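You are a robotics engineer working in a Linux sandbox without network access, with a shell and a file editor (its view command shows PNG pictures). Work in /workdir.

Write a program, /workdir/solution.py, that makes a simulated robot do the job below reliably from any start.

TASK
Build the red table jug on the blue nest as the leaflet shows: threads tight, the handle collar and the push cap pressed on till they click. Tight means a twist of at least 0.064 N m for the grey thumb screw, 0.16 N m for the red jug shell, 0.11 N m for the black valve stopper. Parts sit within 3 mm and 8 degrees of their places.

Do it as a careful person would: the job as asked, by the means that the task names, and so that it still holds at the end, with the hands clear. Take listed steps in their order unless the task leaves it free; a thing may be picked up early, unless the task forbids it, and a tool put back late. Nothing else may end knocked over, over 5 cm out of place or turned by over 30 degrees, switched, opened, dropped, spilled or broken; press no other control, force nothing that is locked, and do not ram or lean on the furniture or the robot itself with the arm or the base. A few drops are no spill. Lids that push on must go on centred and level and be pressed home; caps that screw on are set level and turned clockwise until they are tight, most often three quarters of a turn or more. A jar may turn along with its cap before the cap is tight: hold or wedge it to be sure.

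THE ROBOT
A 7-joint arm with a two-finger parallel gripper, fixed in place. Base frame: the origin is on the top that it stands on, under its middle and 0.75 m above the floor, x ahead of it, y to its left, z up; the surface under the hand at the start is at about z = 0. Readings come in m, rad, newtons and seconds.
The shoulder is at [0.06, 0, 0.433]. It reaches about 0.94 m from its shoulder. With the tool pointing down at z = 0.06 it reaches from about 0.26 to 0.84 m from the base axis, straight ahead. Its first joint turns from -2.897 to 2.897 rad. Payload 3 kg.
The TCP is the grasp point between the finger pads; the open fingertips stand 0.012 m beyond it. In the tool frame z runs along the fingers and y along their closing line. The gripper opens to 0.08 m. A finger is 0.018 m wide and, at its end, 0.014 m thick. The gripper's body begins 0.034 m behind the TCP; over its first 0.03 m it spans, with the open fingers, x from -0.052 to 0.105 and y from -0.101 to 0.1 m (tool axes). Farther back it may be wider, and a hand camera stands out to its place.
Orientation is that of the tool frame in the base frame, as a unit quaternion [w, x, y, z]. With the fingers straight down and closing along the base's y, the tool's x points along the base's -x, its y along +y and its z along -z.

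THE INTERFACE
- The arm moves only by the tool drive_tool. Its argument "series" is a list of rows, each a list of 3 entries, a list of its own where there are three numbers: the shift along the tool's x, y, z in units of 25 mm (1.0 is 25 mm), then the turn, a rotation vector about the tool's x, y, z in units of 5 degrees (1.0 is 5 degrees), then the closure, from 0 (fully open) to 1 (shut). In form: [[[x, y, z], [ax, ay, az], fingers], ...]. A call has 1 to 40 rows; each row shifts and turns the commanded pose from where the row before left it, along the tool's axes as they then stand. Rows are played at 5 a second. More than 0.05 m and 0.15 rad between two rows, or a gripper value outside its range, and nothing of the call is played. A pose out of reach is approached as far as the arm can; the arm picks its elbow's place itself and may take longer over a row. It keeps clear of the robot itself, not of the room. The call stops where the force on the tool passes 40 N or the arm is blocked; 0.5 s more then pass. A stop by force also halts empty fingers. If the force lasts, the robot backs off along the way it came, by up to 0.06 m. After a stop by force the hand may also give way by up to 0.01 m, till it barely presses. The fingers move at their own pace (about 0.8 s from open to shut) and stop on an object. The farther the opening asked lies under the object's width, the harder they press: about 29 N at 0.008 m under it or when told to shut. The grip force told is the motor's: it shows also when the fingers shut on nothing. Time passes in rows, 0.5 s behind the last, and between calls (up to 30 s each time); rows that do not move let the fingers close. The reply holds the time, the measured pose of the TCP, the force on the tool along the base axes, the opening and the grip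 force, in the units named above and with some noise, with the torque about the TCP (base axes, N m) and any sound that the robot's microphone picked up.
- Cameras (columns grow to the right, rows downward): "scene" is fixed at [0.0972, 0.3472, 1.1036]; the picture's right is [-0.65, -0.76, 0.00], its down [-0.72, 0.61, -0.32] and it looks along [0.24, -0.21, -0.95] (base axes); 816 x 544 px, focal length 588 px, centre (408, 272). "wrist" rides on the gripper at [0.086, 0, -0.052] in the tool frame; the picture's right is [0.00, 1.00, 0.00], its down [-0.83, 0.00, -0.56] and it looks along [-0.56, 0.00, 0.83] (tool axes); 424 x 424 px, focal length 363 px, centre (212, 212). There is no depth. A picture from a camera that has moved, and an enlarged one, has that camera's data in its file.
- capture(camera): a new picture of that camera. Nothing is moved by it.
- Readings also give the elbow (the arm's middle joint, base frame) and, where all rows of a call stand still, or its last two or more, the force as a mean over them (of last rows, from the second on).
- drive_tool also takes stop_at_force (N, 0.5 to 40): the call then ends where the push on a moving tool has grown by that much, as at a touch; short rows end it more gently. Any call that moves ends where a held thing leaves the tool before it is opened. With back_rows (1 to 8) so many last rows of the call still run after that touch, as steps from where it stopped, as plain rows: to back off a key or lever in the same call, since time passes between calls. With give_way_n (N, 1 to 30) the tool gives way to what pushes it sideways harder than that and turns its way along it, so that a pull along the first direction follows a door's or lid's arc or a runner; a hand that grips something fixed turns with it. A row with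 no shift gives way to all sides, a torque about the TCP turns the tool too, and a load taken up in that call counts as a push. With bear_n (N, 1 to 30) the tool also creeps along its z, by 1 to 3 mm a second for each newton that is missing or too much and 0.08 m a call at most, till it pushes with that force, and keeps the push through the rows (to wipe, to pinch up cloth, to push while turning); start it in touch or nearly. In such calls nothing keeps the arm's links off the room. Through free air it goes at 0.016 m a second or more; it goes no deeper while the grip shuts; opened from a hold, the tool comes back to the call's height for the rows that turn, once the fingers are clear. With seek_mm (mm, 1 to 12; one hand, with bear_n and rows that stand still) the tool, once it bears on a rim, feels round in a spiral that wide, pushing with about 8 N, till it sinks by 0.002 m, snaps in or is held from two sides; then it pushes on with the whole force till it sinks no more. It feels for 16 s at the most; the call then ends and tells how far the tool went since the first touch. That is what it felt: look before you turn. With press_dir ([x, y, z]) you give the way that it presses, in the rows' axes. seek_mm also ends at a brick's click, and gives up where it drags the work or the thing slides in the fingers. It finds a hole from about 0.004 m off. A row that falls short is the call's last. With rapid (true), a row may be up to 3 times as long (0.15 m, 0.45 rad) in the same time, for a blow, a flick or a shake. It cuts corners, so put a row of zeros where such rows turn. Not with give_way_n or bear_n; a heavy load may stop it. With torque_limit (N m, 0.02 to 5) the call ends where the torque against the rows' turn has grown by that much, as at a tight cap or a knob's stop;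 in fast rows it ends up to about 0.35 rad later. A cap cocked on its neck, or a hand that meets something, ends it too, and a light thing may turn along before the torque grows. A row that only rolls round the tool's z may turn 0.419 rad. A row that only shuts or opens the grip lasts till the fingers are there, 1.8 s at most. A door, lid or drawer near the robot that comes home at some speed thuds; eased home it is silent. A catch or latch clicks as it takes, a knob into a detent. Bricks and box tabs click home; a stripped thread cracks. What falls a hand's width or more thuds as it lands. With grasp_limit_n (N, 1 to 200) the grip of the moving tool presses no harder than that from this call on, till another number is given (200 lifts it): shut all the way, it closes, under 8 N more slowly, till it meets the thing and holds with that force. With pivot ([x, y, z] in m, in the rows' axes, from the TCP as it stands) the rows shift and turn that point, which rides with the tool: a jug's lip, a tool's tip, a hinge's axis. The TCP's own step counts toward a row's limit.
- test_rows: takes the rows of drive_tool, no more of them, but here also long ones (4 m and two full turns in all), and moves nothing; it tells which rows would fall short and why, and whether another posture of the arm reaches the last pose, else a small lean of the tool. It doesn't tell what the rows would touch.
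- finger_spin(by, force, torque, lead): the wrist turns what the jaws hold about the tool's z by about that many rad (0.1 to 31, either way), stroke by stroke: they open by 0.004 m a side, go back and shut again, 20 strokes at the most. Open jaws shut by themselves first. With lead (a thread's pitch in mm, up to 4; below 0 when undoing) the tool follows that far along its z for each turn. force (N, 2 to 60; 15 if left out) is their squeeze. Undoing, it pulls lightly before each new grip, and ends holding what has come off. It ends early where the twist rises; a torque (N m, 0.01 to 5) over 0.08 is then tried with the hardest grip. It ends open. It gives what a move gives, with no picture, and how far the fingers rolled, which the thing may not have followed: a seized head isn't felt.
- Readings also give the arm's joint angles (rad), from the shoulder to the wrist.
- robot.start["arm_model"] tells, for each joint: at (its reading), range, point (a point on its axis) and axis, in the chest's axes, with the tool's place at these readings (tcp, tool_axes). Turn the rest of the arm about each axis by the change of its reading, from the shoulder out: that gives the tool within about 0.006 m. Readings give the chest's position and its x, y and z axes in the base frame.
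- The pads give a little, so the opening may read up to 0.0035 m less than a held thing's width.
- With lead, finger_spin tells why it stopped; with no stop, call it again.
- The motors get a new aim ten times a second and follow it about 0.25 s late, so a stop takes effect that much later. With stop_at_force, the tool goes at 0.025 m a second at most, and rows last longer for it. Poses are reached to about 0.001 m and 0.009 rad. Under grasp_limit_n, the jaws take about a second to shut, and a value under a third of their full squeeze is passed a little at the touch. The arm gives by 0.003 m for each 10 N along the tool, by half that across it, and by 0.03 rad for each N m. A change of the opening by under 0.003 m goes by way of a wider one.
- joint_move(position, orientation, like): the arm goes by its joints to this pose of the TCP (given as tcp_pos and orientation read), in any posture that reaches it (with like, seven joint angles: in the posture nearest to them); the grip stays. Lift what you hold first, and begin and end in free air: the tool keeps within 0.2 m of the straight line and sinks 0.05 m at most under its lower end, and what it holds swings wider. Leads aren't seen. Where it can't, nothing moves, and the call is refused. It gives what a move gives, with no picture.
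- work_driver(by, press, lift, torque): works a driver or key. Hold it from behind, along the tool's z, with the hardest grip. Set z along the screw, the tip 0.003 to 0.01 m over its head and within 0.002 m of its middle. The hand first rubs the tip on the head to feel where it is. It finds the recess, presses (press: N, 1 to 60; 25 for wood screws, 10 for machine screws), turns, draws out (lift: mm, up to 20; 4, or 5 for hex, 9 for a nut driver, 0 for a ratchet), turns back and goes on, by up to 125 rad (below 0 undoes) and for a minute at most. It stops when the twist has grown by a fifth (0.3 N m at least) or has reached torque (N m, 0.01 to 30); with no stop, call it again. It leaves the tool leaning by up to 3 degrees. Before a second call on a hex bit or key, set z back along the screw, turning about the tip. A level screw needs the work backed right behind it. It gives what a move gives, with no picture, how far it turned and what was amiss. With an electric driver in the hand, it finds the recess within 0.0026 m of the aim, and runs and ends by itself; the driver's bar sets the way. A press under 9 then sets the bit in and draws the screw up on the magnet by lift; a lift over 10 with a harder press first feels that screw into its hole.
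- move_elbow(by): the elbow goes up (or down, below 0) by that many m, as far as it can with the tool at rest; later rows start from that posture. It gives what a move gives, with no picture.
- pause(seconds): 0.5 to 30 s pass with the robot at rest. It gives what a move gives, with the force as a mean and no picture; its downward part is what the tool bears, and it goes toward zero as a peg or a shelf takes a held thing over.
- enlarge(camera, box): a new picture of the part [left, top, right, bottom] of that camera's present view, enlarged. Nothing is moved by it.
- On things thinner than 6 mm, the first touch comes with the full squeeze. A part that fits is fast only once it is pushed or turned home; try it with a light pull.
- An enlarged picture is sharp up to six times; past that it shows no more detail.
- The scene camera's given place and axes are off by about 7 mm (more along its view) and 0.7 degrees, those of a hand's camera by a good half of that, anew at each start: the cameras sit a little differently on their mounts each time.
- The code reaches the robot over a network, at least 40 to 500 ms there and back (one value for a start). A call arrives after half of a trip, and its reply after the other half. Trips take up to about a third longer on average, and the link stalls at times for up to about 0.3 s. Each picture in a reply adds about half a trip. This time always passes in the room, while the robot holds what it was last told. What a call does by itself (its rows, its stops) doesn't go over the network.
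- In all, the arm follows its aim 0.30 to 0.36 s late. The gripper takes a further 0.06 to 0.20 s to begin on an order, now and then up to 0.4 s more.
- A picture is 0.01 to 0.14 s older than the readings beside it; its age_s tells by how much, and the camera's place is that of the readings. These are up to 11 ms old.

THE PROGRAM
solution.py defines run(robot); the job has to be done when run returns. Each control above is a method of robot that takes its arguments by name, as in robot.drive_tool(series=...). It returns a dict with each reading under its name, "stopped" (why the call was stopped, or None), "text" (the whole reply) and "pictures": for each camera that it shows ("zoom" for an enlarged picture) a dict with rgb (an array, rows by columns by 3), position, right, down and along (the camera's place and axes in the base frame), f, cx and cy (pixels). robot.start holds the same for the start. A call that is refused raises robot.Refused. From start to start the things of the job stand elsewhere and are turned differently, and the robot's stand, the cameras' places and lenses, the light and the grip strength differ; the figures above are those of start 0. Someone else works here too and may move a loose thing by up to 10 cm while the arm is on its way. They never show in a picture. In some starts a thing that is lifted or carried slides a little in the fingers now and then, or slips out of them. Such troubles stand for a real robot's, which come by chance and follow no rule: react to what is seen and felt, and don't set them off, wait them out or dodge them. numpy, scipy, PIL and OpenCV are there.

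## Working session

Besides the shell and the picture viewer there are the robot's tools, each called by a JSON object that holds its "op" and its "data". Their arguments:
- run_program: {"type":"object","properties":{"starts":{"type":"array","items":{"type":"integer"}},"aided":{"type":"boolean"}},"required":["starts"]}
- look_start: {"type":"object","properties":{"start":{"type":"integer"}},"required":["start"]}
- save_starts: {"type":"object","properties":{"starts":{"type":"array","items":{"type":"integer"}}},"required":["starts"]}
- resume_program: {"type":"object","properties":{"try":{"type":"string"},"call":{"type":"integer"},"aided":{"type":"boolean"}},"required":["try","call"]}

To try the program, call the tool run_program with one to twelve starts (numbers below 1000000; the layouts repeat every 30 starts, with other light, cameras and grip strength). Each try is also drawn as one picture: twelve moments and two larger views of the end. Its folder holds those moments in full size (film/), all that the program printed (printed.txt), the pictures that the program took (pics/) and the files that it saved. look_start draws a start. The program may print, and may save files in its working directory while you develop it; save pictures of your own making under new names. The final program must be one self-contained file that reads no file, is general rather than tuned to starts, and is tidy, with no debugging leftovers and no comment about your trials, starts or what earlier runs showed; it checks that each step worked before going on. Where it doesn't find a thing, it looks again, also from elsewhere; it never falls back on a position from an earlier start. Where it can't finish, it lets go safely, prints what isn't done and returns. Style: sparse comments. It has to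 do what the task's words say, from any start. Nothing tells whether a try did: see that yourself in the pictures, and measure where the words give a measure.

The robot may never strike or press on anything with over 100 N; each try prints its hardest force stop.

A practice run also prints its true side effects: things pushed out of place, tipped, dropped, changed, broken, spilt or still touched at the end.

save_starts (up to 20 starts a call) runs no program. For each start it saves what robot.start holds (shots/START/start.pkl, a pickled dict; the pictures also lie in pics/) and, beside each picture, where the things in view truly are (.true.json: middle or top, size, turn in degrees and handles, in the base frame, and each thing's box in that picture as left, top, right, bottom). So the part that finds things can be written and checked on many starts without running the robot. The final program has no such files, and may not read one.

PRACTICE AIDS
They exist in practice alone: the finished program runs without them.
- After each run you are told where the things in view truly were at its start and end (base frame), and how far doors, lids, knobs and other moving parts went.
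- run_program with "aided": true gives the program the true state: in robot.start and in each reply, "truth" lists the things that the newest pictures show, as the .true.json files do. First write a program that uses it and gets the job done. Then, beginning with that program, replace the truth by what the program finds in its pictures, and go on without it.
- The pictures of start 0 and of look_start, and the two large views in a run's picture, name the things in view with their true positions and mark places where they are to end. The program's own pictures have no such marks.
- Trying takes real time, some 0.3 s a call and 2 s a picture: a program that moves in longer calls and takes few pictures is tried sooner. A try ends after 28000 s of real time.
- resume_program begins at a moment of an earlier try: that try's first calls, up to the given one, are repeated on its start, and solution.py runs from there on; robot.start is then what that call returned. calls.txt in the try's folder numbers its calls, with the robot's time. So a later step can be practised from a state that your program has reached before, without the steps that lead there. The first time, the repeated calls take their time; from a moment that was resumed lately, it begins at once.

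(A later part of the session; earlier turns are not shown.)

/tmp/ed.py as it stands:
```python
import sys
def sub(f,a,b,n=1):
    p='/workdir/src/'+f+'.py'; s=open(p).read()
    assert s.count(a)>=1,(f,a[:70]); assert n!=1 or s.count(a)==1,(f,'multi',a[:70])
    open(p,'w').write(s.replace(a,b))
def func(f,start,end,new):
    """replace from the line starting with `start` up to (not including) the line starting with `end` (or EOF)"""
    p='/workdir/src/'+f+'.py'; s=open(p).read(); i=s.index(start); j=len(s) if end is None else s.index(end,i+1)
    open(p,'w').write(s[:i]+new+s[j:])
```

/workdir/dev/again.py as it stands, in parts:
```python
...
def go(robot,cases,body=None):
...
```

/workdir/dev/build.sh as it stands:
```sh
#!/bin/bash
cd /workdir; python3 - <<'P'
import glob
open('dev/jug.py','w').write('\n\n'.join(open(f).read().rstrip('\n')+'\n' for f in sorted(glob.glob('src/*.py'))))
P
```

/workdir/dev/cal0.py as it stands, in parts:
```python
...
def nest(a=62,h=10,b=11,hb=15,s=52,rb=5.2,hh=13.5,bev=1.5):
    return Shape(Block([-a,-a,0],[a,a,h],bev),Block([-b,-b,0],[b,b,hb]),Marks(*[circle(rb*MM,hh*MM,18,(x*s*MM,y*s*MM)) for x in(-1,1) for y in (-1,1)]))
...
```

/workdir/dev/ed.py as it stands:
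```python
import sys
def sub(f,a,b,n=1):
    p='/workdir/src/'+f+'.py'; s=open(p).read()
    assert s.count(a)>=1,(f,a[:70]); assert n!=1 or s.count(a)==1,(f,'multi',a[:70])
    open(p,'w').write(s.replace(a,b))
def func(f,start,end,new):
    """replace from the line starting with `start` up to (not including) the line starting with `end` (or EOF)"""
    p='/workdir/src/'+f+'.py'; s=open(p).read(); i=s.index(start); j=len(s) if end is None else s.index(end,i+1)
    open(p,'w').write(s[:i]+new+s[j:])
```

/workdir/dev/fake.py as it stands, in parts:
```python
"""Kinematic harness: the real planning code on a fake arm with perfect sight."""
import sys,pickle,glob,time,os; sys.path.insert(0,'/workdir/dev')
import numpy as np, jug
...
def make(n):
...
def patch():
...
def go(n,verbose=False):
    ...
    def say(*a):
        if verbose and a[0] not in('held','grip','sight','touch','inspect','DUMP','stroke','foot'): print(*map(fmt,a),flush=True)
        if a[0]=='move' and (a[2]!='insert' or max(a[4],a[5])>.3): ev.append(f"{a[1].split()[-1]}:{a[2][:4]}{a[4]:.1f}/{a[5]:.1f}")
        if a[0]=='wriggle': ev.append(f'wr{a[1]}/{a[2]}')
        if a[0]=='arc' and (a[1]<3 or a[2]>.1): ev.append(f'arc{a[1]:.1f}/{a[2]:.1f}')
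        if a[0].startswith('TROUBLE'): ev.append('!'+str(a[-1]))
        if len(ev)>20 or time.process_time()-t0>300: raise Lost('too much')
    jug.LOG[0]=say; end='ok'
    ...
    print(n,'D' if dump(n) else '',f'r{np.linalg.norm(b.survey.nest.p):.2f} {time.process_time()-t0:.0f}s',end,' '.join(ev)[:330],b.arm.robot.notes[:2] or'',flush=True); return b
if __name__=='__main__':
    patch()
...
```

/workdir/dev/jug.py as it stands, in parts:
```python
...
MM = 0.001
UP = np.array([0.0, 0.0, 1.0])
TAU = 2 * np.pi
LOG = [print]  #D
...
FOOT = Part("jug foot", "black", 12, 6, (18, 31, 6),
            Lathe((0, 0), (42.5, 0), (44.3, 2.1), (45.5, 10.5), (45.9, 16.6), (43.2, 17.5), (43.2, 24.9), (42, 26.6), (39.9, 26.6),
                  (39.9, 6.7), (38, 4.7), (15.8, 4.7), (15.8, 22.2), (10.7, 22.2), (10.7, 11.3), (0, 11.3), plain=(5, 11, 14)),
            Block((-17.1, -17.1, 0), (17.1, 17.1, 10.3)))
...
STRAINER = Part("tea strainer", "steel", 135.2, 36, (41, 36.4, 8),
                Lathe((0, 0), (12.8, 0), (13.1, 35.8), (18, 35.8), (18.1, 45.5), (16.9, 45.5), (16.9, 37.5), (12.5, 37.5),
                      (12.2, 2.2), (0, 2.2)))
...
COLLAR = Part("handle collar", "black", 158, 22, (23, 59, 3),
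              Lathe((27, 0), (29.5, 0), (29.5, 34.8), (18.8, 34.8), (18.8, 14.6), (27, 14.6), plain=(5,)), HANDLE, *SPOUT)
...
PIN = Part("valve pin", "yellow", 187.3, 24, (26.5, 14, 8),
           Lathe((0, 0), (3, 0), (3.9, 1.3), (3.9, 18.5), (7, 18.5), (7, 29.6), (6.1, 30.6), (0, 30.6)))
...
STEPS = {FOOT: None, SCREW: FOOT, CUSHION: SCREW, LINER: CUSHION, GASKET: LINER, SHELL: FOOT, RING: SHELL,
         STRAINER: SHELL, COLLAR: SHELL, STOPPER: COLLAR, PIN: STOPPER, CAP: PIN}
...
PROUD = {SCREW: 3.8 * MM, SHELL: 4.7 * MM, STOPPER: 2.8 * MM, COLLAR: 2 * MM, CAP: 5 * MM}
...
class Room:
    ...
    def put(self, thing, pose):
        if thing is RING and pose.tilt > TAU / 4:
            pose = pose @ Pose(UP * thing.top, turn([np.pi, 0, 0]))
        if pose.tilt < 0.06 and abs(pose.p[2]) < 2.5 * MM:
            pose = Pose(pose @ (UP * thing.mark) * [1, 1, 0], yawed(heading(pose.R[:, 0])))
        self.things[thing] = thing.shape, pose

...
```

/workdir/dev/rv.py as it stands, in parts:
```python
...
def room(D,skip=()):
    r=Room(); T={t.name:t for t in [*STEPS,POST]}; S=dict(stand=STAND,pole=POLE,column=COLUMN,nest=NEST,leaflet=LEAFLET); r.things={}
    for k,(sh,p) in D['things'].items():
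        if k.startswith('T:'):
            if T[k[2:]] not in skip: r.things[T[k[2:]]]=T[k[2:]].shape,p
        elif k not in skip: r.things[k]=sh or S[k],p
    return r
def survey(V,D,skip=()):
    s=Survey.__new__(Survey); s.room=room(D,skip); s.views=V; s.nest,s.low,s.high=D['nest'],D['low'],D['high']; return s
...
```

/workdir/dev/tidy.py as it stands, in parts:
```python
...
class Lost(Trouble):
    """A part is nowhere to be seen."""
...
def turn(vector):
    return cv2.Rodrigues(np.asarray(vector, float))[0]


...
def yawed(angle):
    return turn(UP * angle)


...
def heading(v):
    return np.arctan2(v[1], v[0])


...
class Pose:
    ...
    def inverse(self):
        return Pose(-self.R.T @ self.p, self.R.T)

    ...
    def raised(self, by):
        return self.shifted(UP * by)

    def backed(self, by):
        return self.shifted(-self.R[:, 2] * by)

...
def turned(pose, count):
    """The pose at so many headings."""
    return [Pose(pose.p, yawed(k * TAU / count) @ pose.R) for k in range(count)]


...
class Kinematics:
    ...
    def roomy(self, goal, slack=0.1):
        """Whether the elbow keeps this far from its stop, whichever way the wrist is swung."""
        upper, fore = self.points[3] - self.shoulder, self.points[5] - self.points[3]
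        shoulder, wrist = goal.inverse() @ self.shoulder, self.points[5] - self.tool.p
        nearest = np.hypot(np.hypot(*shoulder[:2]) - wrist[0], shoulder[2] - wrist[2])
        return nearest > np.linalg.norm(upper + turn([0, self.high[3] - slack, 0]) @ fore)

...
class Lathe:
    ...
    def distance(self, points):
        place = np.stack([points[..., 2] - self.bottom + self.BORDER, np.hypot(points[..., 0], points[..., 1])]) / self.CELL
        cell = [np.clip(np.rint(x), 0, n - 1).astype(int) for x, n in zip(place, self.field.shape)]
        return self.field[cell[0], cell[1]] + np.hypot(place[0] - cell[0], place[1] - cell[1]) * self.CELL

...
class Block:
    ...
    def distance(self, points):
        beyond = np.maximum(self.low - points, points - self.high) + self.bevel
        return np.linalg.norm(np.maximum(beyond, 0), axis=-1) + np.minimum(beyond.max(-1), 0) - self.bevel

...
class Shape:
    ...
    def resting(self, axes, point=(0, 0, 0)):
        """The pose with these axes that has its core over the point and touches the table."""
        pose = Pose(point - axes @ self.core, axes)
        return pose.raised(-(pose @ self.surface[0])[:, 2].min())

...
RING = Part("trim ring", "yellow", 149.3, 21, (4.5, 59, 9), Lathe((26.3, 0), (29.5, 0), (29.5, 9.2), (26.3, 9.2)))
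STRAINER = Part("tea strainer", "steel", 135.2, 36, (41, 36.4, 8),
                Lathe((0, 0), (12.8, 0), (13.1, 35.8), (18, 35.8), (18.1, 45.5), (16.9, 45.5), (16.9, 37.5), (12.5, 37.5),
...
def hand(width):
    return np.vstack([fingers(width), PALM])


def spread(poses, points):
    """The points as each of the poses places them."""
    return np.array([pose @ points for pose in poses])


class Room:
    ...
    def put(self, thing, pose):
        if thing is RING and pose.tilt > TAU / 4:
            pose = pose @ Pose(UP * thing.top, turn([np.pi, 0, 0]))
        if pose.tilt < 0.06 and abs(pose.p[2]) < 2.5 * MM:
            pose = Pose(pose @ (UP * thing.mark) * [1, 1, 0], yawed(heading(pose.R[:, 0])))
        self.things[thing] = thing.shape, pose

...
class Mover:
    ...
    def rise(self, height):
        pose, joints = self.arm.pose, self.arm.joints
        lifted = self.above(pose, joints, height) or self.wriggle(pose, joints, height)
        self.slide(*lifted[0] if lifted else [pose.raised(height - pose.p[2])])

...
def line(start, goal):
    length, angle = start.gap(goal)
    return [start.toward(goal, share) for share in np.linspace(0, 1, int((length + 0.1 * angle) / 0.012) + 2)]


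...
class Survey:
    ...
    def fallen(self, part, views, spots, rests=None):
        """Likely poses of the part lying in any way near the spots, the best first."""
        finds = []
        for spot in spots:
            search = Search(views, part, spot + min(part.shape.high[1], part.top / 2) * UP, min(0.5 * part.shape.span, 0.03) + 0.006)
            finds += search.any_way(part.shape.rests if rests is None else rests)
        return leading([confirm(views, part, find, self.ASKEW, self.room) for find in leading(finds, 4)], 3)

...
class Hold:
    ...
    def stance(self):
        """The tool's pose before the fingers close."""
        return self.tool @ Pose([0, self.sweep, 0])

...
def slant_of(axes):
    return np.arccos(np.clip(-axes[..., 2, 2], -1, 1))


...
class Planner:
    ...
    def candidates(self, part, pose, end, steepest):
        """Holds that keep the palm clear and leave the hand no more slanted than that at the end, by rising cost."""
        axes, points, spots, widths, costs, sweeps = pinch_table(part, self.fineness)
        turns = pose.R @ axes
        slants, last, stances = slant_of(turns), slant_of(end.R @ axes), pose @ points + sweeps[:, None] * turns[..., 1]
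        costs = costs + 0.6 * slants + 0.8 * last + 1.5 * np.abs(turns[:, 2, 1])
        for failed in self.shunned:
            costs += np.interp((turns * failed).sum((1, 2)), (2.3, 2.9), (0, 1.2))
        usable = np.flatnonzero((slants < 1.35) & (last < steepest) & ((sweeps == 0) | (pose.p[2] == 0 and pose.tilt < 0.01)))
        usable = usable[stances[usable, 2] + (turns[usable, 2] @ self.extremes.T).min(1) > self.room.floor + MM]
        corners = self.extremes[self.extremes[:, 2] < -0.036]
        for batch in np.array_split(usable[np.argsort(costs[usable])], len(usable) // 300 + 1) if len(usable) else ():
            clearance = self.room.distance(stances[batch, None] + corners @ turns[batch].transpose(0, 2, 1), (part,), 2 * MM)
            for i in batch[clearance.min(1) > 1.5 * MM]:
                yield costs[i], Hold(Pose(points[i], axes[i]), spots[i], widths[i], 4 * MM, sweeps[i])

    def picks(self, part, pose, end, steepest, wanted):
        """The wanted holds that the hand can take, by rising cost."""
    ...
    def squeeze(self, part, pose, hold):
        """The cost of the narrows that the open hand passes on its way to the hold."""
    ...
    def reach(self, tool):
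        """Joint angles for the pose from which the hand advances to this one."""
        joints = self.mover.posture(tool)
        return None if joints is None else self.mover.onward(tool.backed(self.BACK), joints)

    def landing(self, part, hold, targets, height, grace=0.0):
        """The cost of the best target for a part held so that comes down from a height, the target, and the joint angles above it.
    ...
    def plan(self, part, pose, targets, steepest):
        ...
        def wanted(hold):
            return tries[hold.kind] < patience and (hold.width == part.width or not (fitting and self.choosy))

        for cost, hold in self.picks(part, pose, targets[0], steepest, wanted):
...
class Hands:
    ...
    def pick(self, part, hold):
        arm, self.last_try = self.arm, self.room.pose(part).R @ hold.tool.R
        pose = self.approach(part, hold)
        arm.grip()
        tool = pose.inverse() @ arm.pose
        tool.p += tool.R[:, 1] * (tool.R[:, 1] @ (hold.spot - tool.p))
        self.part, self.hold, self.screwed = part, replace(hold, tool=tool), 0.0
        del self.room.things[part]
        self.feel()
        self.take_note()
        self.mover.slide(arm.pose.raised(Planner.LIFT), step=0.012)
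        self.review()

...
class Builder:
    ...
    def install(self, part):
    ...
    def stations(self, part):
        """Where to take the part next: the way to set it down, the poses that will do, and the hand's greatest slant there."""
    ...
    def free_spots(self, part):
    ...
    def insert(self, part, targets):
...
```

```bash
cd /workdir; cat > dev/fallen.py <<'E'
"""Harness test: a part lies toppled when it is due.  fallen.py seed count [part]"""
import sys; sys.path.insert(0,'/workdir/dev')
from fake import *
patch()
CASES=[('pin',81),('pin',90),('strainer',81),('liner',90),('shell',96),('screw',54),('screw',90),('screw',180),('cap',90),('cap',180),('cushion',180),('gasket',180),('stopper',180),('strainer',180),('cushion',90)]
def trial(k,tilt,n,rng,verbose=False):
    b=make(n); part=BY[k]; ev=[]; t0=time.process_time()
    def say(*a):
        if verbose and a[0] not in('held','grip','sight','touch','inspect','DUMP','stroke','foot'): print(*map(fmt,a),flush=True)
        if a[0]=='move': ev.append(f"{a[1].split()[-1]}:{a[2][:4]}{a[4]:.1f}/{a[5]:.1f}")
        if a[0].startswith('TROUBLE'): ev.append('!'+str(a[-1]))
        if len(ev)>7 or time.process_time()-t0>150: raise Lost('too much')
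    for p in STEPS:
        if p is part: break
        b.room.put(p,b.seat(p)); b.built.append(p)
    home=b.room.things.pop(part)[1].p
    for _ in range(200):
        pose=part.shape.resting(yawed(rng.uniform(0,TAU))@turn([0,np.radians(tilt),0]),home+rng.uniform(-.06,.06,3)*[1,1,0])
        if b.room.distance(pose@part.shape.skin).min()>.003 and np.linalg.norm(pose.p)<.9: break
    b.room.put(part,pose); jug.LOG[0]=say; end='ok'
    try: b.mover.rise(.34); b.install(part)
    except Trouble as e: end=f'FAIL {e}'
    print(k,tilt,n,f'r{np.linalg.norm(pose.p):.2f} {time.process_time()-t0:.0f}s',end,' '.join(ev)[:170],flush=True)
if __name__=='__main__':
    seed,count=map(int,sys.argv[1:3]); only=sys.argv[3:]
    for i,(k,tilt) in enumerate(CASES):
        if only and k not in only and f'{k}{tilt}' not in only: continue
        for j in range(count):
            rng=np.random.default_rng([seed,i,j]); trial(k,tilt,int(rng.integers(30)),rng,bool(os.environ.get('V')))
E
cat > /tmp/e4.py <<'E'
import sys; sys.path.insert(0,'/workdir/dev')
from ed import *
func('k_build','    def stations(','    def free_spots(','''    def stations(self, part):
        """Where to take the part next: the way to set it down, the poses that will do, and the hand's greatest slant there."""
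        seat, tilt = self.seat(part), self.room.pose(part).tilt
        seats = turned(seat, 4 if part is FOOT else 12)
        if part is COLLAR:
            yield self.insert, [seat], 0.5
            yield from self.parkings(part)
        elif tilt < 0.5:
            yield self.insert, seats, 0.95
        else:
            # A part that has toppled is stood up first, but for the pin, which would topple again.
            self.planner.fineness = 2
            upright, *lying = self.parkings(part)
            yield from [upright, (self.insert, seats, 1.7)][::-1 if part is PIN else 1] + lying

    def parkings(self, part):
        """Stations on the free mat: upright if the part can stand, else on its side. The collar can hang on the jug."""
        if part is COLLAR and STRAINER in self.built:
            yield self.rest_on_neck, turned(self.seat(part).raised(PROUD[part]), 24), 1.75
        spots, shape = self.free_spots(part), part.shape
        rests = [axes for axes in shape.rests if abs(axes[2, 2]) < 0.5]
        if shape.round:
            yield self.park, [pose for spot in spots for pose in turned(Pose(spot), 8)], 1.7
            # On its side, it is best taken up again with its top toward the camera's side of the hand.
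            for axes in rests or [turn([0, np.pi / 2, 0])]:
                for roll in np.arange(6) * TAU / 6:
                    yield self.park, [shape.resting(yawed(heading(-spot) + swing) @ axes @ yawed(roll), spot)
                                      for spot in spots for swing in (-0.4, 0.4, 1.2, 2)], 1.3
            return
        for axes in sorted(rests, key=lambda axes: -axes[2] @ self.room.pose(part).R[2] if part in self.room.things else 0):
            yield self.park, [shape.resting(pose.R @ axes, spot) for spot in spots for pose in turned(Pose(), 8)], 1.15

''')
E
python3 /tmp/e4.py; bash dev/build.sh; export OMP_NUM_THREADS=1; (timeout 560 python3 dev/fallen.py 1 3 pin strainer liner shell > /tmp/f1.txt 2>&1 &); timeout 560 python3 dev/fallen.py 1 2 screw cap cushion gasket stopper > /tmp/f2.txt 2>&1; sleep 3; cat /tmp/f1.txt /tmp/f2.txt
```

```text
pin 81 14 r0.55 8s ok pin:park0.2/0.2 pin:inse0.2/1.2
pin 81 29 r0.67 1s ok pin:inse0.9/0.5
pin 81 15 r0.50 2s ok pin:inse0.7/0.7
pin 90 15 r0.53 3s FAIL relocate valve pin !the valve pin may lie otherwise
pin 90 10 r0.32 5s ok pin:park0.2/0.4 pin:inse0.2/1.2
pin 90 29 r0.64 2s ok pin:inse0.9/0.7
strainer 81 19 r0.62 3s ok strainer:park0.2/1.3 strainer:inse0.0/0.0
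strainer 81 18 r0.32 11s ok strainer:park0.3/1.4 strainer:inse0.0/0.0
strainer 81 22 r0.61 14s ok strainer:inse0.2/1.2
liner 90 13 r0.69 142s FAIL too much liner:park0.3/1.6 liner:inse0.0/0.0 !no free way liner:inse0.0/0.0 !no free way liner:inse0.0/0.0 !no free way liner:inse0.0/0.0
liner 90 5 r0.47 19s ok ring:park0.6/0.6 liner:park0.6/1.0 liner:inse0.3/0.3
liner 90 1 r0.62 35s ok liner:park0.6/1.0 ring:park0.9/0.7 liner:inse0.0/0.0
shell 96 18 r0.88 154s FAIL too much pin:park0.4/0.4
shell 96 18 r0.87 6s ok shell:park0.5/1.5 shell:inse0.0/0.0
shell 96 24 r0.90 12s FAIL too much shell:park0.4/1.3 !no free way shell:park0.4/1.3 !no free way shell:park0.4/1.3 !no free way shell:park0.4/1.3 !no free way
strainer 180 8 r0.43 3s FAIL relocate tea strainer cap:park0.1/0.1 !the tea strainer may lie otherwise
strainer 180 12 r0.24 2s FAIL relocate tea strainer stopper:park0.5/0.5 !the tea strainer may lie otherwise
strainer 180 28 r0.36 3s FAIL relocate tea strainer stopper:park0.1/0.1 cap:park0.0/0.0 !the tea strainer may lie otherwise
screw 54 24 r0.73 6s ok screw:park0.4/0.6 screw:inse0.0/0.0
screw 54 4 r0.74 2s ok screw:park0.4/0.6 screw:inse0.0/0.0
screw 90 21 r0.58 127s FAIL too much screw:park0.0/0.0 screw:park0.0/0.0 screw:park0.0/0.0 screw:park0.0/0.0 screw:park0.0/0.0 screw:park0.0/0.0 screw:park0.0/0.0 screw:park0.0/0.0
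screw 90 20 r0.54 18s ok screw:inse0.9/0.7
screw 180 23 r0.74 161s FAIL too much collar:park0.2/0.0 shell:park0.0/0.0
screw 180 18 r0.77 156s FAIL too much 
cap 90 1 r0.39 51s ok cap:park1.0/0.6 cap:inse0.0/0.0
cap 90 7 r0.24 10s ok cap:park0.5/0.5 cap:inse0.0/1.6
cap 180 8 r0.49 19s FAIL relocate push cap !the push cap may lie otherwise
```

```bash
cd /workdir; export OMP_NUM_THREADS=1; (timeout 500 python3 dev/fallen.py 2 20 pin81 > /tmp/f1.txt 2>&1 &); timeout 500 python3 dev/fallen.py 3 20 pin90 > /tmp/f2.txt 2>&1; sleep 20; paste /tmp/f1.txt /tmp/f2.txt | cut -c1-220
```

```text
pin 81 25 r0.62 1s ok pin:inse0.0/1.4	pin 90 29 r0.65 6s ok pin:park0.3/0.5 pin:inse0.1/1.3
pin 81 12 r0.61 1s FAIL relocate valve pin !the valve pin may lie otherwise	pin 90 11 r0.45 6s ok pin:inse0.2/1.4
pin 81 25 r0.64 2s ok pin:inse0.1/1.5	pin 90 22 r0.47 3s ok pin:inse0.1/1.5
pin 81 3 r0.39 3s ok pin:inse0.0/1.4	pin 90 18 r0.50 5s ok pin:park0.6/0.4 pin:inse0.9/0.5
pin 81 14 r0.56 1s ok pin:inse0.1/1.5	pin 90 10 r0.20 6s FAIL relocate valve pin cap:park0.2/0.2 !the valve pin may lie otherwise
pin 81 27 r0.48 3s ok pin:inse0.1/1.5	pin 90 8 r0.54 2s ok pin:inse0.2/1.4
pin 81 2 r0.51 6s ok pin:park0.3/0.3 pin:inse0.2/1.2	pin 90 24 r0.31 33s FAIL relocate valve pin cap:park0.4/0.4 !the valve pin may lie otherwise
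pin 81 13 r0.42 6s ok pin:park0.3/0.3 pin:inse0.2/1.2	pin 90 4 r0.55 6s ok pin:park0.4/0.5 pin:inse0.2/1.2
pin 81 27 r0.58 0s FAIL relocate valve pin !the valve pin may lie otherwise	pin 90 14 r0.50 2s ok pin:inse0.0/1.6
pin 81 18 r0.49 2s FAIL relocate valve pin !the valve pin may lie otherwise	pin 90 3 r0.31 1s FAIL relocate valve pin !the valve pin may lie otherwise
pin 81 14 r0.45 22s ok pin:inse0.0/1.4	pin 90 16 r0.67 2s ok pin:inse0.1/1.7
pin 81 15 r0.53 2s ok pin:inse0.9/0.5	pin 90 16 r0.69 4s ok pin:inse0.1/1.5
pin 81 23 r0.35 4s ok pin:inse0.0/1.4	pin 90 21 r0.30 2s ok pin:inse0.9/0.7
pin 81 4 r0.52 2s ok pin:inse0.9/0.5	pin 90 25 r0.63 0s FAIL relocate valve pin !the valve pin may lie otherwise
pin 81 3 r0.31 6s ok pin:park0.1/0.1 pin:inse0.2/1.2	pin 90 11 r0.43 1s FAIL relocate valve pin !the valve pin may lie otherwise
pin 81 28 r0.54 7s FAIL relocate valve pin cap:park0.2/0.2 !the valve pin may lie otherwise	pin 90 18 r0.53 1s ok pin:inse0.9/0.7
pin 81 13 r0.45 6s FAIL relocate valve pin cap:park0.1/0.1 !the valve pin may lie otherwise	pin 90 25 r0.62 2s ok pin:inse0.2/1.4
pin 81 4 r0.50 2s ok pin:inse0.9/0.5	pin 90 1 r0.30 9s ok pin:park0.3/0.5 pin:inse0.2/1.2
pin 81 9 r0.34 3s ok pin:inse0.2/1.6	pin 90 22 r0.54 3s ok pin:inse0.1/1.5
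pin 81 25 r0.57 4s FAIL relocate valve pin !the valve pin may lie otherwise	pin 90 13 r0.43 5s FAIL relocate valve pin cap:park0.1/0.1 !the valve pin may lie otherwise
```

```bash
cd /workdir; cat > /tmp/pf.py <<'E'
import sys; sys.path.insert(0,'/workdir/dev')
import fallen
from fake import *
old=Builder.make_room
def mr(s,part,possible=None):
    p=s.room.pose(part); pts=p@part.shape.skin
    near=sorted((float(sh.distance(q.inverse()@pts).min()/MM),getattr(k,'name',k)) for k,(sh,q) in s.room.things.items() if k is not part)[:3]
    n=sum(1 for _ in s.planner.candidates(part,p,p,1.3)); pk=list(itertools.islice(s.planner.picks(part,p,p,1.3,lambda h:True),3))
    l=s.survey.nest.inverse()@p
    print('   near',[(round(a),b) for a,b in near],'cands',n,'picks',[round(c,1) for c,_ in pk],'bench',l.p[:2]/MM,'top dir',l.R[:2,2])
    raise Lost('x')
Builder.make_room=mr
for seed,i,js in((2,0,(1,8,9,15,16,19)),(3,1,(4,6,9,13,14,19))):
    for j in js:
        rng=np.random.default_rng([seed,i,j]); fallen.trial('pin',(81,90)[i],int(rng.integers(30)),rng)
E
python3 /tmp/pf.py
```

```text
   near [(25, 'leaflet'), (163, 'nest'), (212, 'jug shell')] cands 4 picks [] bench [-172.06  186.7 ] top dir [-0.65  0.75]
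pin 81 12 r0.61 0s FAIL x 
   near [(50, 'leaflet'), (80, 'walls'), (124, 'post')] cands 0 picks [] bench [268.57 343.92] top dir [0.97 0.2 ]
pin 81 27 r0.58 0s FAIL x 
   near [(38, 'nest'), (64, 'jug foot'), (65, 'jug shell')] cands 7 picks [] bench [  9.04 110.72] top dir [ 0.99 -0.05]
pin 81 18 r0.49 1s FAIL x 
   near [(11, 'leaflet'), (135, 'nest'), (172, 'push cap')] cands 2 picks [] bench [-95.29 198.32] top dir [0.57 0.81]
pin 81 28 r0.54 0s FAIL x 
   near [(13, 'nest'), (48, 'push cap'), (60, 'jug foot')] cands 2 picks [] bench [101.84  56.04] top dir [-0.74  0.65]
pin 81 13 r0.45 0s FAIL x 
   near [(40, 'nest'), (87, 'jug foot'), (88, 'jug shell')] cands 16 picks [] bench [-94.35 102.7 ] top dir [-0.59 -0.79]
pin 81 25 r0.57 1s FAIL x 
   near [(18, 'stand'), (83, 'column'), (137, 'nest')] cands 1 picks [] bench [ 121.98 -222.58] top dir [-0.25  0.97]
pin 90 10 r0.20 0s FAIL x 
   near [(8, 'post'), (108, 'leaflet'), (120, 'stand')] cands 59 picks [] bench [282.83 120.78] top dir [ 0.99 -0.15]
pin 90 24 r0.31 3s FAIL x 
   near [(41, 'nest'), (77, 'stand'), (82, 'jug foot')] cands 2 picks [] bench [  64.72 -109.99] top dir [1.   0.04]
pin 90 3 r0.31 0s FAIL x 
   near [(33, 'leaflet'), (131, 'nest'), (174, 'jug foot')] cands 0 picks [] bench [-102.18  193.43] top dir [-1.   -0.01]
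pin 90 25 r0.63 0s FAIL x 
   near [(30, 'post'), (127, 'leaflet'), (139, 'push cap')] cands 4 picks [] bench [305.37 272.53] top dir [ 0.69 -0.72]
pin 90 11 r0.43 0s FAIL x 
   near [(14, 'nest'), (39, 'jug foot'), (41, 'jug shell')] cands 1 picks [] bench [89.61 -4.69] top dir [-0.13  0.99]
pin 90 13 r0.43 0s FAIL x 
```

```bash
cd /workdir; cat > /tmp/e5.py <<'E'
import sys; sys.path.insert(0,'/workdir/dev')
from ed import *
sub('d_parts','''
BOLTS = ''','''# Rough holds for a toppled part: from any side, the closing fingers swing it into line.
PIN.pinches += [(Pose(UP * PIN.top / 2, turn([0, -np.pi / 2, 0])), 32 * MM, 8.5 * MM, 1.0)]
STRAINER.pinches += [(Pose(UP * STRAINER.top / 2, turn([0, -np.pi / 2, 0])), 54 * MM, 5 * MM, 1.0)]

BOLTS = ''')
sub('e_plan','''        if pose.tilt < 0.06 and abs(pose.p[2]) < 2.5 * MM:
''','''        if thing.shape.round and pose.tilt > 0.5:
            pose = Pose(pose.p, yawed(heading(pose.R[:, 2])) @ turn([0, pose.tilt, 0]))
        if pose.tilt < 0.06 and abs(pose.p[2]) < 2.5 * MM:
''')
sub('i_grasp','''            return tries[hold.kind] < patience and (hold.width == part.width or not (fitting and self.choosy))
''','''            if hold.width > part.width:
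                return tries[hold.kind] < 12 and min(pose.tilt, targets[0].tilt) > 1
            return tries[hold.kind] < patience and (hold.width == part.width or not (fitting and self.choosy))
''')
sub('j_hands','''        self.part, self.hold, self.screwed = part, replace(hold, tool=tool), 0.0
''','''        width = hold.width if hold.width <= part.width else max(arm.width, 9 * MM)
        self.part, self.hold, self.screwed = part, replace(hold, tool=tool, width=width), 0.0
''')
E
python3 /tmp/e5.py; grep -n "pinch_table\|\.pinches" src/*.py | cut -c1-140
```

```text
src/d_parts.py:18:        self.pinches = [(Pose(UP * self.spot), self.width, self.depth, 0.0)]
src/d_parts.py:73:RING.pinches += [(Pose(UP * height * MM), RING.width, RING.depth, 0.2) for height in (5.6, 6.6)]
src/d_parts.py:74:COLLAR.pinches += [(Pose(UP * height * MM), COLLAR.width, 0, 0.1) for height in (5, 9, 12)]
src/d_parts.py:75:COLLAR.pinches += [(Pose((a + b) / 2, turn([0, np.arctan2(*(a - b)[::2]), 0])), 11.4 * MM, 3 * MM, 0.9)
src/d_parts.py:78:PIN.pinches += [(Pose(UP * PIN.top / 2, turn([0, -np.pi / 2, 0])), 32 * MM, 8.5 * MM, 1.0)]
src/d_parts.py:79:STRAINER.pinches += [(Pose(UP * STRAINER.top / 2, turn([0, -np.pi / 2, 0])), 54 * MM, 5 * MM, 1.0)]
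src/i_grasp.py:45:def pinch_table(part, fineness):
src/i_grasp.py:50:    for frame, width, depth, cost in part.pinches:
src/i_grasp.py:82:        axes, points, spots, widths, costs, sweeps = pinch_table(part, self.fineness)
```

```bash
cd /workdir; cat > /tmp/e6.py <<'E'
import sys; sys.path.insert(0,'/workdir/dev')
from ed import *
sub('i_grasp','''            if hold.width > part.width:
                return tries[hold.kind] < 12 and min(pose.tilt, targets[0].tilt) > 1
''','')
sub('i_grasp','''        usable = np.flatnonzero((slants < 1.35) & (last < steepest) & ((sweeps == 0) | (pose.p[2] == 0 and pose.tilt < 0.01)))
''','''        standing, lying = pose.p[2] == 0 and pose.tilt < 0.01, min(pose.tilt, end.tilt) > 1
        usable = np.flatnonzero((slants < 1.35) & (last < steepest) & ((sweeps == 0) | standing) & ((widths <= part.width) | lying))
''')
E
python3 /tmp/e6.py; bash dev/build.sh; export OMP_NUM_THREADS=1; (timeout 500 python3 dev/fallen.py 2 20 pin81 > /tmp/f1.txt 2>&1 &); timeout 500 python3 dev/fallen.py 3 20 pin90 > /tmp/f2.txt 2>&1; sleep 20; paste /tmp/f1.txt /tmp/f2.txt | cut -c1-220 | grep -v "ok pin:inse[0-9./]*.pin 90.*ok pin:inse"
```

```text
pin 81 25 r0.62 1s ok pin:inse0.0/1.4	pin 90 29 r0.65 6s ok pin:park0.3/0.5 pin:inse0.1/1.3
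pin 81 12 r0.61 4s ok pin:park0.1/0.1 pin:inse0.2/1.2	pin 90 11 r0.45 6s ok pin:inse0.2/1.4
pin 81 3 r0.39 3s ok pin:inse0.0/1.4	pin 90 18 r0.50 7s ok pin:park0.6/0.4 pin:inse0.9/0.5
pin 81 14 r0.56 1s ok pin:inse0.1/1.5	pin 90 10 r0.20 5s ok pin:park0.7/0.5 pin:inse0.9/0.5
pin 81 2 r0.51 6s ok pin:park0.3/0.3 pin:inse0.2/1.2	pin 90 24 r0.31 170s FAIL too much 
pin 81 13 r0.42 6s ok pin:park0.3/0.3 pin:inse0.2/1.2	pin 90 4 r0.55 5s ok pin:park0.4/0.5 pin:inse0.2/1.2
pin 81 27 r0.58 0s FAIL relocate valve pin !the valve pin may lie otherwise	pin 90 14 r0.50 2s ok pin:inse0.0/1.6
pin 81 18 r0.49 3s FAIL relocate valve pin !the valve pin may lie otherwise	pin 90 3 r0.31 16s ok pin:park0.2/0.4 pin:inse0.1/1.3
pin 81 4 r0.52 2s ok pin:inse0.9/0.5	pin 90 25 r0.63 8s ok pin:park0.0/0.2 pin:inse0.1/1.3
pin 81 3 r0.31 6s ok pin:park0.1/0.1 pin:inse0.2/1.2	pin 90 11 r0.43 10s ok pin:park0.1/0.1 pin:inse0.2/1.2
pin 81 28 r0.54 4s ok pin:park0.5/0.5 pin:inse0.2/1.2	pin 90 18 r0.53 1s ok pin:inse0.9/0.7
pin 81 13 r0.45 7s FAIL relocate valve pin cap:park0.1/0.1 !the valve pin may lie otherwise	pin 90 25 r0.62 2s ok pin:inse0.2/1.4
pin 81 4 r0.50 1s ok pin:inse0.9/0.5	pin 90 1 r0.30 13s ok pin:park0.2/0.1 pin:inse0.1/1.3
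pin 81 25 r0.57 9s FAIL relocate valve pin !the valve pin may lie otherwise	pin 90 13 r0.43 22s ok pin:park0.2/0.9 pin:inse0.1/1.3
```

```bash
cd /workdir; cat > /tmp/pf.py <<'E'
import sys; sys.path.insert(0,'/workdir/dev')
import fallen
from fake import *
def mr(s,part,possible=None):
    p=s.room.pose(part); P=s.planner
    C=list(P.candidates(part,p,p,1.3)); why=collections.Counter()
    for c,h in C[:2000]:
        if not s.mover.kinematics.roomy(p@h.stance): why['elbow']+=1; continue
        e=min(P.squeeze(part,p,replace(h,gap=g))[0] for g in(.006,.003))
        if e==np.inf:
            way=spread([h.stance.backed(x*.05) for x in(0,.3,.6,1)],hand(replace(h,gap=.003).opening))
            k='self' if part.shape.distance(way[:3]).min()<.0016 else min((float(sh.distance(q.inverse()@(p@way).reshape(-1,3)).min()),getattr(k,'name',k)) for k,(sh,q) in s.room.things.items() if k is not part)[1]
            why[k]+=1; continue
        why['reach' if P.reach(p@h.stance) is None else 'ok']+=1
    print('   ',len(C),why,p.p,p.tilt, s.room.distance(p@part.shape.skin,(part,)).min())
    raise Lost('x')
Builder.make_room=mr
for seed,i,js in((2,0,(8,9,16,19)),):
    for j in js:
        rng=np.random.default_rng([seed,i,j]); fallen.trial('pin',(81,90)[i],int(rng.integers(30)),rng)
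E
python3 /tmp/pf.py
```

```text
    0 Counter() [ 0.53 -0.25  0.  ] 1.413716694115407 0.04
pin 81 27 r0.58 0s FAIL x 
    10 Counter({'jug shell': 9, 'reach': 1}) [0.48 0.1  0.  ] 1.413716694115407 0.03760556705672646
pin 81 18 r0.49 1s FAIL x 
    7 Counter({'jug shell': 4, 'nest': 3}) [0.26 0.37 0.  ] 1.413716694115407 0.01269564510218069
pin 81 13 r0.45 1s FAIL x 
    53 Counter({'jug shell': 38, 'handle collar': 13, 'glass liner': 2}) [0.55 0.18 0.  ] 1.413716694115407 0.04
pin 81 25 r0.57 4s FAIL x 
```

```bash
cd /workdir; cat > /tmp/e7.py <<'E'
import sys; sys.path.insert(0,'/workdir/dev')
from ed import *
sub('d_parts','''PIN.pinches += [(Pose(UP * PIN.top / 2, turn([0, -np.pi / 2, 0])), 32 * MM, 8.5 * MM, 1.0)]
STRAINER.pinches += [(Pose(UP * STRAINER.top / 2, turn([0, -np.pi / 2, 0])), 54 * MM, 5 * MM, 1.0)]
''','''PIN.pinches += [(Pose(UP * PIN.top / 2, turn([0, -tilt, 0])), 32 * MM, 8.5 * MM, 1.0) for tilt in (1.41, 1.57)]
STRAINER.pinches += [(Pose(UP * STRAINER.top / 2, turn([0, -1.43, 0])), 54 * MM, 5 * MM, 1.0)]
''')
E
python3 /tmp/e7.py; bash dev/build.sh; export OMP_NUM_THREADS=1; (timeout 500 python3 dev/fallen.py 2 20 pin81 > /tmp/f1.txt 2>&1 &); timeout 500 python3 dev/fallen.py 3 12 strainer81 > /tmp/f2.txt 2>&1; sleep 20; paste /tmp/f1.txt /tmp/f2.txt | cut -c1-220; cat dev/again.py
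```

```text
pin 81 25 r0.62 1s ok pin:inse0.0/1.4	strainer 81 25 r0.63 2s ok strainer:park0.1/1.3 strainer:inse0.0/0.0
pin 81 12 r0.61 3s ok pin:park0.0/0.0 pin:inse0.2/1.2	strainer 81 18 r0.40 1s ok strainer:park1.0/0.4 strainer:inse0.0/0.0
pin 81 25 r0.64 2s ok pin:inse0.1/1.5	strainer 81 14 r0.55 1s ok strainer:park1.0/0.4 strainer:inse0.0/0.0
pin 81 3 r0.39 2s ok pin:inse0.0/1.4	strainer 81 22 r0.61 3s ok strainer:park0.9/0.5 strainer:inse0.0/0.0
pin 81 14 r0.56 1s ok pin:inse0.1/1.5	strainer 81 0 r0.53 3s ok strainer:park0.6/0.8 strainer:inse0.0/0.0
pin 81 27 r0.48 3s ok pin:inse0.1/1.5	strainer 81 12 r0.20 5s ok strainer:park0.5/0.5 strainer:park0.3/1.1 strainer:inse0.0/0.0
pin 81 2 r0.51 6s ok pin:park0.3/0.3 pin:inse0.2/1.2	strainer 81 29 r0.51 5s ok strainer:park0.1/1.3 strainer:inse0.0/0.0
pin 81 13 r0.42 6s ok pin:park0.3/0.3 pin:inse0.2/1.2	strainer 81 19 r0.66 3s ok strainer:park0.2/1.3 strainer:inse0.0/0.0
pin 81 27 r0.58 8s ok pin:park0.5/0.5 pin:inse0.0/1.4	strainer 81 14 r0.58 2s ok strainer:park0.2/1.2 strainer:inse0.0/0.0
pin 81 18 r0.49 22s FAIL too much pin:park0.2/0.2 pin:park0.0/0.0 pin:park0.0/0.0 pin:park0.0/0.0 pin:park0.0/0.0 pin:park0.0/0.0 pin:park0.0/0.0 pin:park0.0/0.0	strainer 81 25 r0.58 4s ok strainer:park0.3/1.2 strainer:i
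	strainer 81 5 r0.22 3s ok strainer:park0.3/1.1 strainer:inse0.3/0.3
	strainer 81 3 r0.42 10s ok strainer:inse0.0/1.4
"""Resumes a try at the start of a step: restores the Builder from that try's dumps and log."""
import sys,pickle,glob,re; sys.path.insert(0,'/workdir/dev')
import numpy as np, jug, spy
from jug import *
T={t.name:t for t in [*STEPS,POST]}; S=dict(stand=STAND,pole=POLE,column=COLUMN,nest=NEST,leaflet=LEAFLET)
def nums(s): return np.array([float(x) for x in re.findall(r'-?\d+\.?\d*',s)])
def where(run,name):
    """last moving call before the step"""
    n,t=[(int(l.split()[1][1:]),float(l.split()[0])) for l in open(f'/workdir/runs/{run}/log.txt') if '=====' in l and l.strip().endswith(name)][0]
    C=[l.split() for l in open(f'/workdir/runs/{run}/calls.txt') if l[0].isdigit()]
    c=[c for c in C if float(c[1])<=t+.51 and c[3] in('drive_tool','joint_move','pause')][-1]
    return n,int(c[0]),float(c[1])
def restore(b,run,name):
    n,_,_=where(run,name); d=f'/workdir/runs/{run}'; f=glob.glob(f'{d}/dump_step_{n}.pkl')
    D=pickle.load(open((f or glob.glob(d+'/dump_room*'))[0],'rb')); b.room.things={}
    for k,(sh,p) in D['things'].items():
        if k.startswith('T:'): b.room.things[T[k[2:]]]=T[k[2:]].shape,p
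        else: b.room.things[k]=sh or S[k],p
    b.survey.nest,b.survey.low,b.survey.high,b.eyes.tint=D['nest'],D['low'],D['high'],D['tint']
    L=[l for l in pickle.load(open(d+'/log.pkl','rb')) if l['n']<=n]; b.eyes.correction=Pose(*L[-1]['cor'])
    lines=[l for l in open(d+'/log.txt') if l[0].isdigit() and int(l.split()[1][1:])<=n]
    b.arm.bias=nums([l for l in lines if ' cal ' in l][-1].split('[')[-1])*MM
    b.built=list(itertools.takewhile(lambda p:not p.name.endswith(name),STEPS))
    if not f:
        for p in b.built:
            v=[l for l in lines if ' inspect '+p.name in l][-1].split('['); foot,top=nums(v[1])[:3]*MM,nums(v[2])[:3]*MM
            axis=unit(top-foot); b.room.put(p,Pose(foot,turn(np.cross(UP,axis))@b.survey.nest.R))
        for p in b.loose():
            if any(' move '+p.name in l for l in lines):
                t=[t for l in L for t in l['truth'] or () if t['name'].endswith(p.name)][-1]; b.room.things.pop(p,None); b.last_seen[p]=np.array(t['centre'])
def go(robot,cases,body=None):
    run,first,last=min(cases,key=lambda c:abs(where(c[0],c[1])[2]-robot.start['time']))
    def f(s):
        s.start=pickle.load(open(f"/workdir/shots/{run.split('start')[1]}/start.pkl",'rb')); s.start.pop('truth',None); s.limit+=1000
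        b=Builder(s); restore(b,run,first); b.arm.rest(); print(run)
        if body: return body(b,s)
        for part in b.loose():
            log('=====',part.name); b.install(part); b.built.append(part)
            if part.name.endswith(last): break
    spy.go(robot,jug,f)
if __name__=='__main__':
    for r in sys.argv[2:]: print(r,where(r,sys.argv[1]))
```

```bash
cd /workdir; cat > /tmp/pf.py <<'E'
import sys; sys.path.insert(0,'/workdir/dev')
import fallen
from fake import *
old=Builder.park
def park(s,part,targets):
    old(s,part,targets); p=s.room.pose(part); P=s.planner; seats=turned(s.seat(part),12)
    print('parked',p.p,np.degrees(p.tilt),np.degrees(heading(p.R[:,2])-heading(-p.p)),s.room.distance(p@part.shape.skin,(part,),.2).min(),len(list(P.candidates(part,p,seats[0],1.7))))
    for c,h in itertools.islice(P.picks(part,p,seats[0],1.7,lambda h:True),4): print('   ',round(c,2),slant_of(p.R@h.tool.R),slant_of(h.tool.R),P.landing(part,h,seats,.028)[0])
Builder.park=park
rng=np.random.default_rng([2,0,9]); fallen.trial('pin',81,int(rng.integers(30)),rng)
E
python3 /tmp/pf.py | head -16;  cat /tmp/f1.txt | tail -10
```

```text
parked [ 0.44 -0.26  0.  ] 81.0 -22.11932208053522 0.086600327920934 0
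parked [ 0.44 -0.26  0.  ] 81.0 -22.119322080535248 0.08660032792093406 0
parked [ 0.44 -0.26  0.  ] 81.0 -22.11932208053522 0.08660032792093397 0
parked [ 0.44 -0.26  0.  ] 81.0 -22.119322080535248 0.08660032792093397 0
parked [ 0.44 -0.26  0.  ] 81.0 -22.11932208053522 0.086600327920934 0
parked [ 0.44 -0.26  0.  ] 81.0 -22.119322080535248 0.08660032792093406 0
parked [ 0.44 -0.26  0.  ] 81.0 -22.11932208053522 0.08660032792093397 0
pin 81 18 r0.49 24s FAIL too much pin:park0.2/0.2 pin:park0.0/0.0 pin:park0.0/0.0 pin:park0.0/0.0 pin:park0.0/0.0 pin:park0.0/0.0 pin:park0.0/0.0 pin:park0.0/0.0
pin 81 18 r0.49 22s FAIL too much pin:park0.2/0.2 pin:park0.0/0.0 pin:park0.0/0.0 pin:park0.0/0.0 pin:park0.0/0.0 pin:park0.0/0.0 pin:park0.0/0.0 pin:park0.0/0.0
pin 81 14 r0.45 10s ok pin:park0.0/0.0 pin:inse0.0/1.4
pin 81 15 r0.53 2s ok pin:inse0.9/0.5
pin 81 23 r0.35 4s ok pin:inse0.0/1.4
pin 81 4 r0.52 2s ok pin:inse0.9/0.5
pin 81 3 r0.31 12s ok pin:park0.1/0.1 pin:inse0.2/1.2
pin 81 28 r0.54 4s ok pin:park0.1/0.1 pin:inse0.9/0.5
pin 81 13 r0.45 6s ok pin:park0.0/0.0 pin:inse0.2/1.2
pin 81 4 r0.50 1s ok pin:inse0.9/0.5
pin 81 9 r0.34 3s ok pin:inse0.2/1.6
```

```bash
cd /workdir; cat > /tmp/e8.py <<'E'
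import sys; sys.path.insert(0,'/workdir/dev')
from ed import *
sub('k_build','''            self.planner.fineness = 2
            upright, *lying = self.parkings(part)
            yield from [upright, (self.insert, seats, 1.7)][::-1 if part is PIN else 1] + lying
''','''            self.planner.fineness, parkings = 2, self.parkings(part)
            yield from [next(parkings), (self.insert, seats, 1.7)][::-1 if part is PIN else 1]
            yield from parkings
''')
sub('k_build','''            # On its side, it is best taken up again with its top toward the camera's side of the hand.
            for axes in rests or [turn([0, np.pi / 2, 0])]:
                for roll in np.arange(6) * TAU / 6:
                    yield self.park, [shape.resting(yawed(heading(-spot) + swing) @ axes @ yawed(roll), spot)
                                      for spot in spots for swing in (-0.4, 0.4, 1.2, 2)], 1.3
            return
        for axes in sorted(rests, key=lambda axes: -axes[2] @ self.room.pose(part).R[2] if part in self.room.things else 0):
            yield self.park, [shape.resting(pose.R @ axes, spot) for spot in spots for pose in turned(Pose(), 8)], 1.15
''','''            # On its side, it is best taken up again with its top toward the camera's side of the hand.
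            axes = rests[0] if rests else turn([0, np.pi / 2, 0])
            poses = [shape.resting(yawed(heading(-spot) + swing) @ axes, spot) for spot in spots for swing in (-0.4, 0.4, 1.2, 2)]
            poses = [pose for pose in poses if any(self.planner.picks(part, pose, Pose(), 1.7, lambda hold: True))] or poses
            for roll in np.arange(6) * TAU / 6:
                yield self.park, [pose @ Pose(R=yawed(roll)) for pose in poses], 1.3
        else:
            for axes in sorted(rests, key=lambda axes: -axes[2] @ self.room.pose(part).R[2] if part in self.room.things else 0):
                yield self.park, [shape.resting(pose.R @ axes, spot) for spot in spots for pose in turned(Pose(), 8)], 1.15
''')
E
python3 /tmp/e8.py; bash dev/build.sh; export OMP_NUM_THREADS=1; (timeout 500 python3 dev/fallen.py 2 20 pin81 > /tmp/f1.txt 2>&1 &); timeout 500 python3 dev/fallen.py 3 20 pin90 > /tmp/f2.txt 2>&1; sleep 5; paste /tmp/f1.txt /tmp/f2.txt | cut -c1-220 | grep -v "ok pin:inse[0-9./]*.pin 90.*ok pin:inse"; python3 dev/again.py pin 033_start191
```

```text
pin 81 25 r0.62 1s ok pin:inse0.0/1.4	pin 90 29 r0.65 7s ok pin:park0.3/0.5 pin:inse0.1/1.3
pin 81 12 r0.61 5s ok pin:park0.0/0.0 pin:inse0.2/1.2	pin 90 11 r0.45 6s ok pin:inse0.2/1.4
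pin 81 3 r0.39 3s ok pin:inse0.0/1.4	pin 90 18 r0.50 7s ok pin:park0.6/0.4 pin:inse0.9/0.5
pin 81 14 r0.56 1s ok pin:inse0.1/1.5	pin 90 10 r0.20 6s ok pin:park0.7/0.5 pin:inse0.9/0.5
pin 81 2 r0.51 6s ok pin:park0.3/0.3 pin:inse0.2/1.2	pin 90 24 r0.31 185s FAIL too much 
pin 81 13 r0.42 7s ok pin:park0.3/0.3 pin:inse0.2/1.2	pin 90 4 r0.55 5s ok pin:park0.4/0.5 pin:inse0.2/1.2
pin 81 27 r0.58 8s ok pin:park0.5/0.5 pin:inse0.0/1.4	pin 90 14 r0.50 1s ok pin:inse0.0/1.6
pin 81 18 r0.49 11s ok pin:park0.2/0.2 pin:inse0.9/0.5	pin 90 3 r0.31 21s ok pin:park0.1/0.3 pin:inse0.1/1.3
pin 81 14 r0.45 11s ok pin:park0.0/0.0 pin:inse0.0/1.4	pin 90 16 r0.67 2s ok pin:inse0.1/1.7
pin 81 4 r0.52 2s ok pin:inse0.9/0.5	pin 90 25 r0.63 8s ok pin:park0.0/0.2 pin:inse0.1/1.3
pin 81 3 r0.31 12s ok pin:park0.1/0.1 pin:inse0.2/1.2	pin 90 11 r0.43 4s ok pin:park0.1/0.1 pin:inse0.0/1.4
pin 81 28 r0.54 5s ok pin:park0.1/0.1 pin:inse0.9/0.5	pin 90 18 r0.53 1s ok pin:inse0.9/0.7
pin 81 13 r0.45 6s ok pin:park0.0/0.0 pin:inse0.2/1.2	pin 90 25 r0.62 2s ok pin:inse0.2/1.4
pin 81 4 r0.50 1s ok pin:inse0.9/0.5	pin 90 1 r0.30 14s ok pin:park0.2/0.1 pin:inse0.1/1.3
pin 81 25 r0.57 15s ok pin:park0.3/0.3 pin:inse0.2/1.2	pin 90 13 r0.43 22s ok pin:park0.2/0.9 pin:inse0.1/1.3
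033_start191 (856, 855, 1258.1)
```

{"op": "save_starts", "data": {"starts": [191]}}

```text
shots/191: start.pkl, pics/000_scene.true.json, pics/000_wrist.true.json
```

```bash
cd /workdir; cat > solution.py <<'E'
import sys; sys.path.insert(0,'/workdir/dev')
import again
def run(robot): again.go(robot,[('033_start191','pin','cap')])
E
python3 -c "import solution"
```

```text
(no output)
```

{"op": "resume_program", "data": {"try": "033_start191", "call": 855, "aided": true}}

```text
start 191: the program ran to its end; ended at 1422 s after 123 calls; force stops 1, the hardest at 43 N; side effects: none; picture: runs/035_start191/film.png
truly, at the start (base frame, m): black jug foot middle [0.482, -0.124, 0.013], turned 100.0 degrees; brown rubber cushion middle [0.333, -0.324, 0.01], turned -14.0 degrees; wide glass liner middle [0.456, -0.295, 0.056], turned -131.0 degrees; white neck gasket middle [0.34, -0.04, 0.006], turned -73.0 degrees; gold trim ring middle [0.231, -0.085, 0.005], turned -70.0 degrees; steel tea strainer middle [0.424, 0.055, 0.023], turned -43.0 degrees; grey thumb screw middle [0.624, -0.028, 0.013], turned 42.0 degrees; red jug shell middle [0.646, -0.191, 0.072], turned -138.0 degrees; black handle collar middle [0.082, -0.33, 0.063], turned 0.0 degrees; black valve stopper middle [0.158, -0.202, 0.014], turned 167.0 degrees; red push cap middle [0.201, -0.35, 0.009], turned 14.0 degrees; jug leaflet middle [0.407, -0.495, 0.133], turned -179.0 degrees
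truly, at the end (base frame, m): black jug foot middle [0.37, -0.155, 0.025], turned 89.0 degrees; gold trim ring middle [0.37, -0.156, 0.154], turned -107.0 degrees; steel tea strainer middle [0.422, 0.038, 0.016], turned -87.0 degrees; yellow valve pin middle [0.374, -0.157, 0.191], turned 50.0 degrees; red jug shell middle [0.37, -0.155, 0.1], turned -97.0 degrees; black handle collar middle [0.168, -0.415, 0.054], turned 94.0 degrees; black valve stopper middle [0.374, -0.157, 0.185], turned -71.0 degrees; red push cap middle [0.201, -0.35, 0.009], turned 14.0 degrees; jug leaflet middle [0.407, -0.495, 0.133], turned -179.0 degrees
033_start191
/workdir/dev/again.py", line 38, in f
    log('=====',part.name); b.install(part); b.built.append(part)
                            ~~~~~~~~~^^^^^^
  File "/workdir/dev/jug.py", line 2042, in install
    if self.advance(part):
       ~~~~~~~~~~~~^^^^^^
  File "/workdir/dev/jug.py", line 2065, in advance
    self.make_room(part)
    ~~~~~~~~~~~~~~^^^^^^
  File "/workdir/dev/jug.py", line 2281, in make_room
    raise Lost(f"the {part.name} can't be got at")
jug.Lost: the valve pin can't be got at

sim 1422 real 187 cpu 53 mem 153 ['1262:Gone the valve pin has moved', '1376:SLID valve pin [-4.63  3.34  3.55] 3.02']
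```

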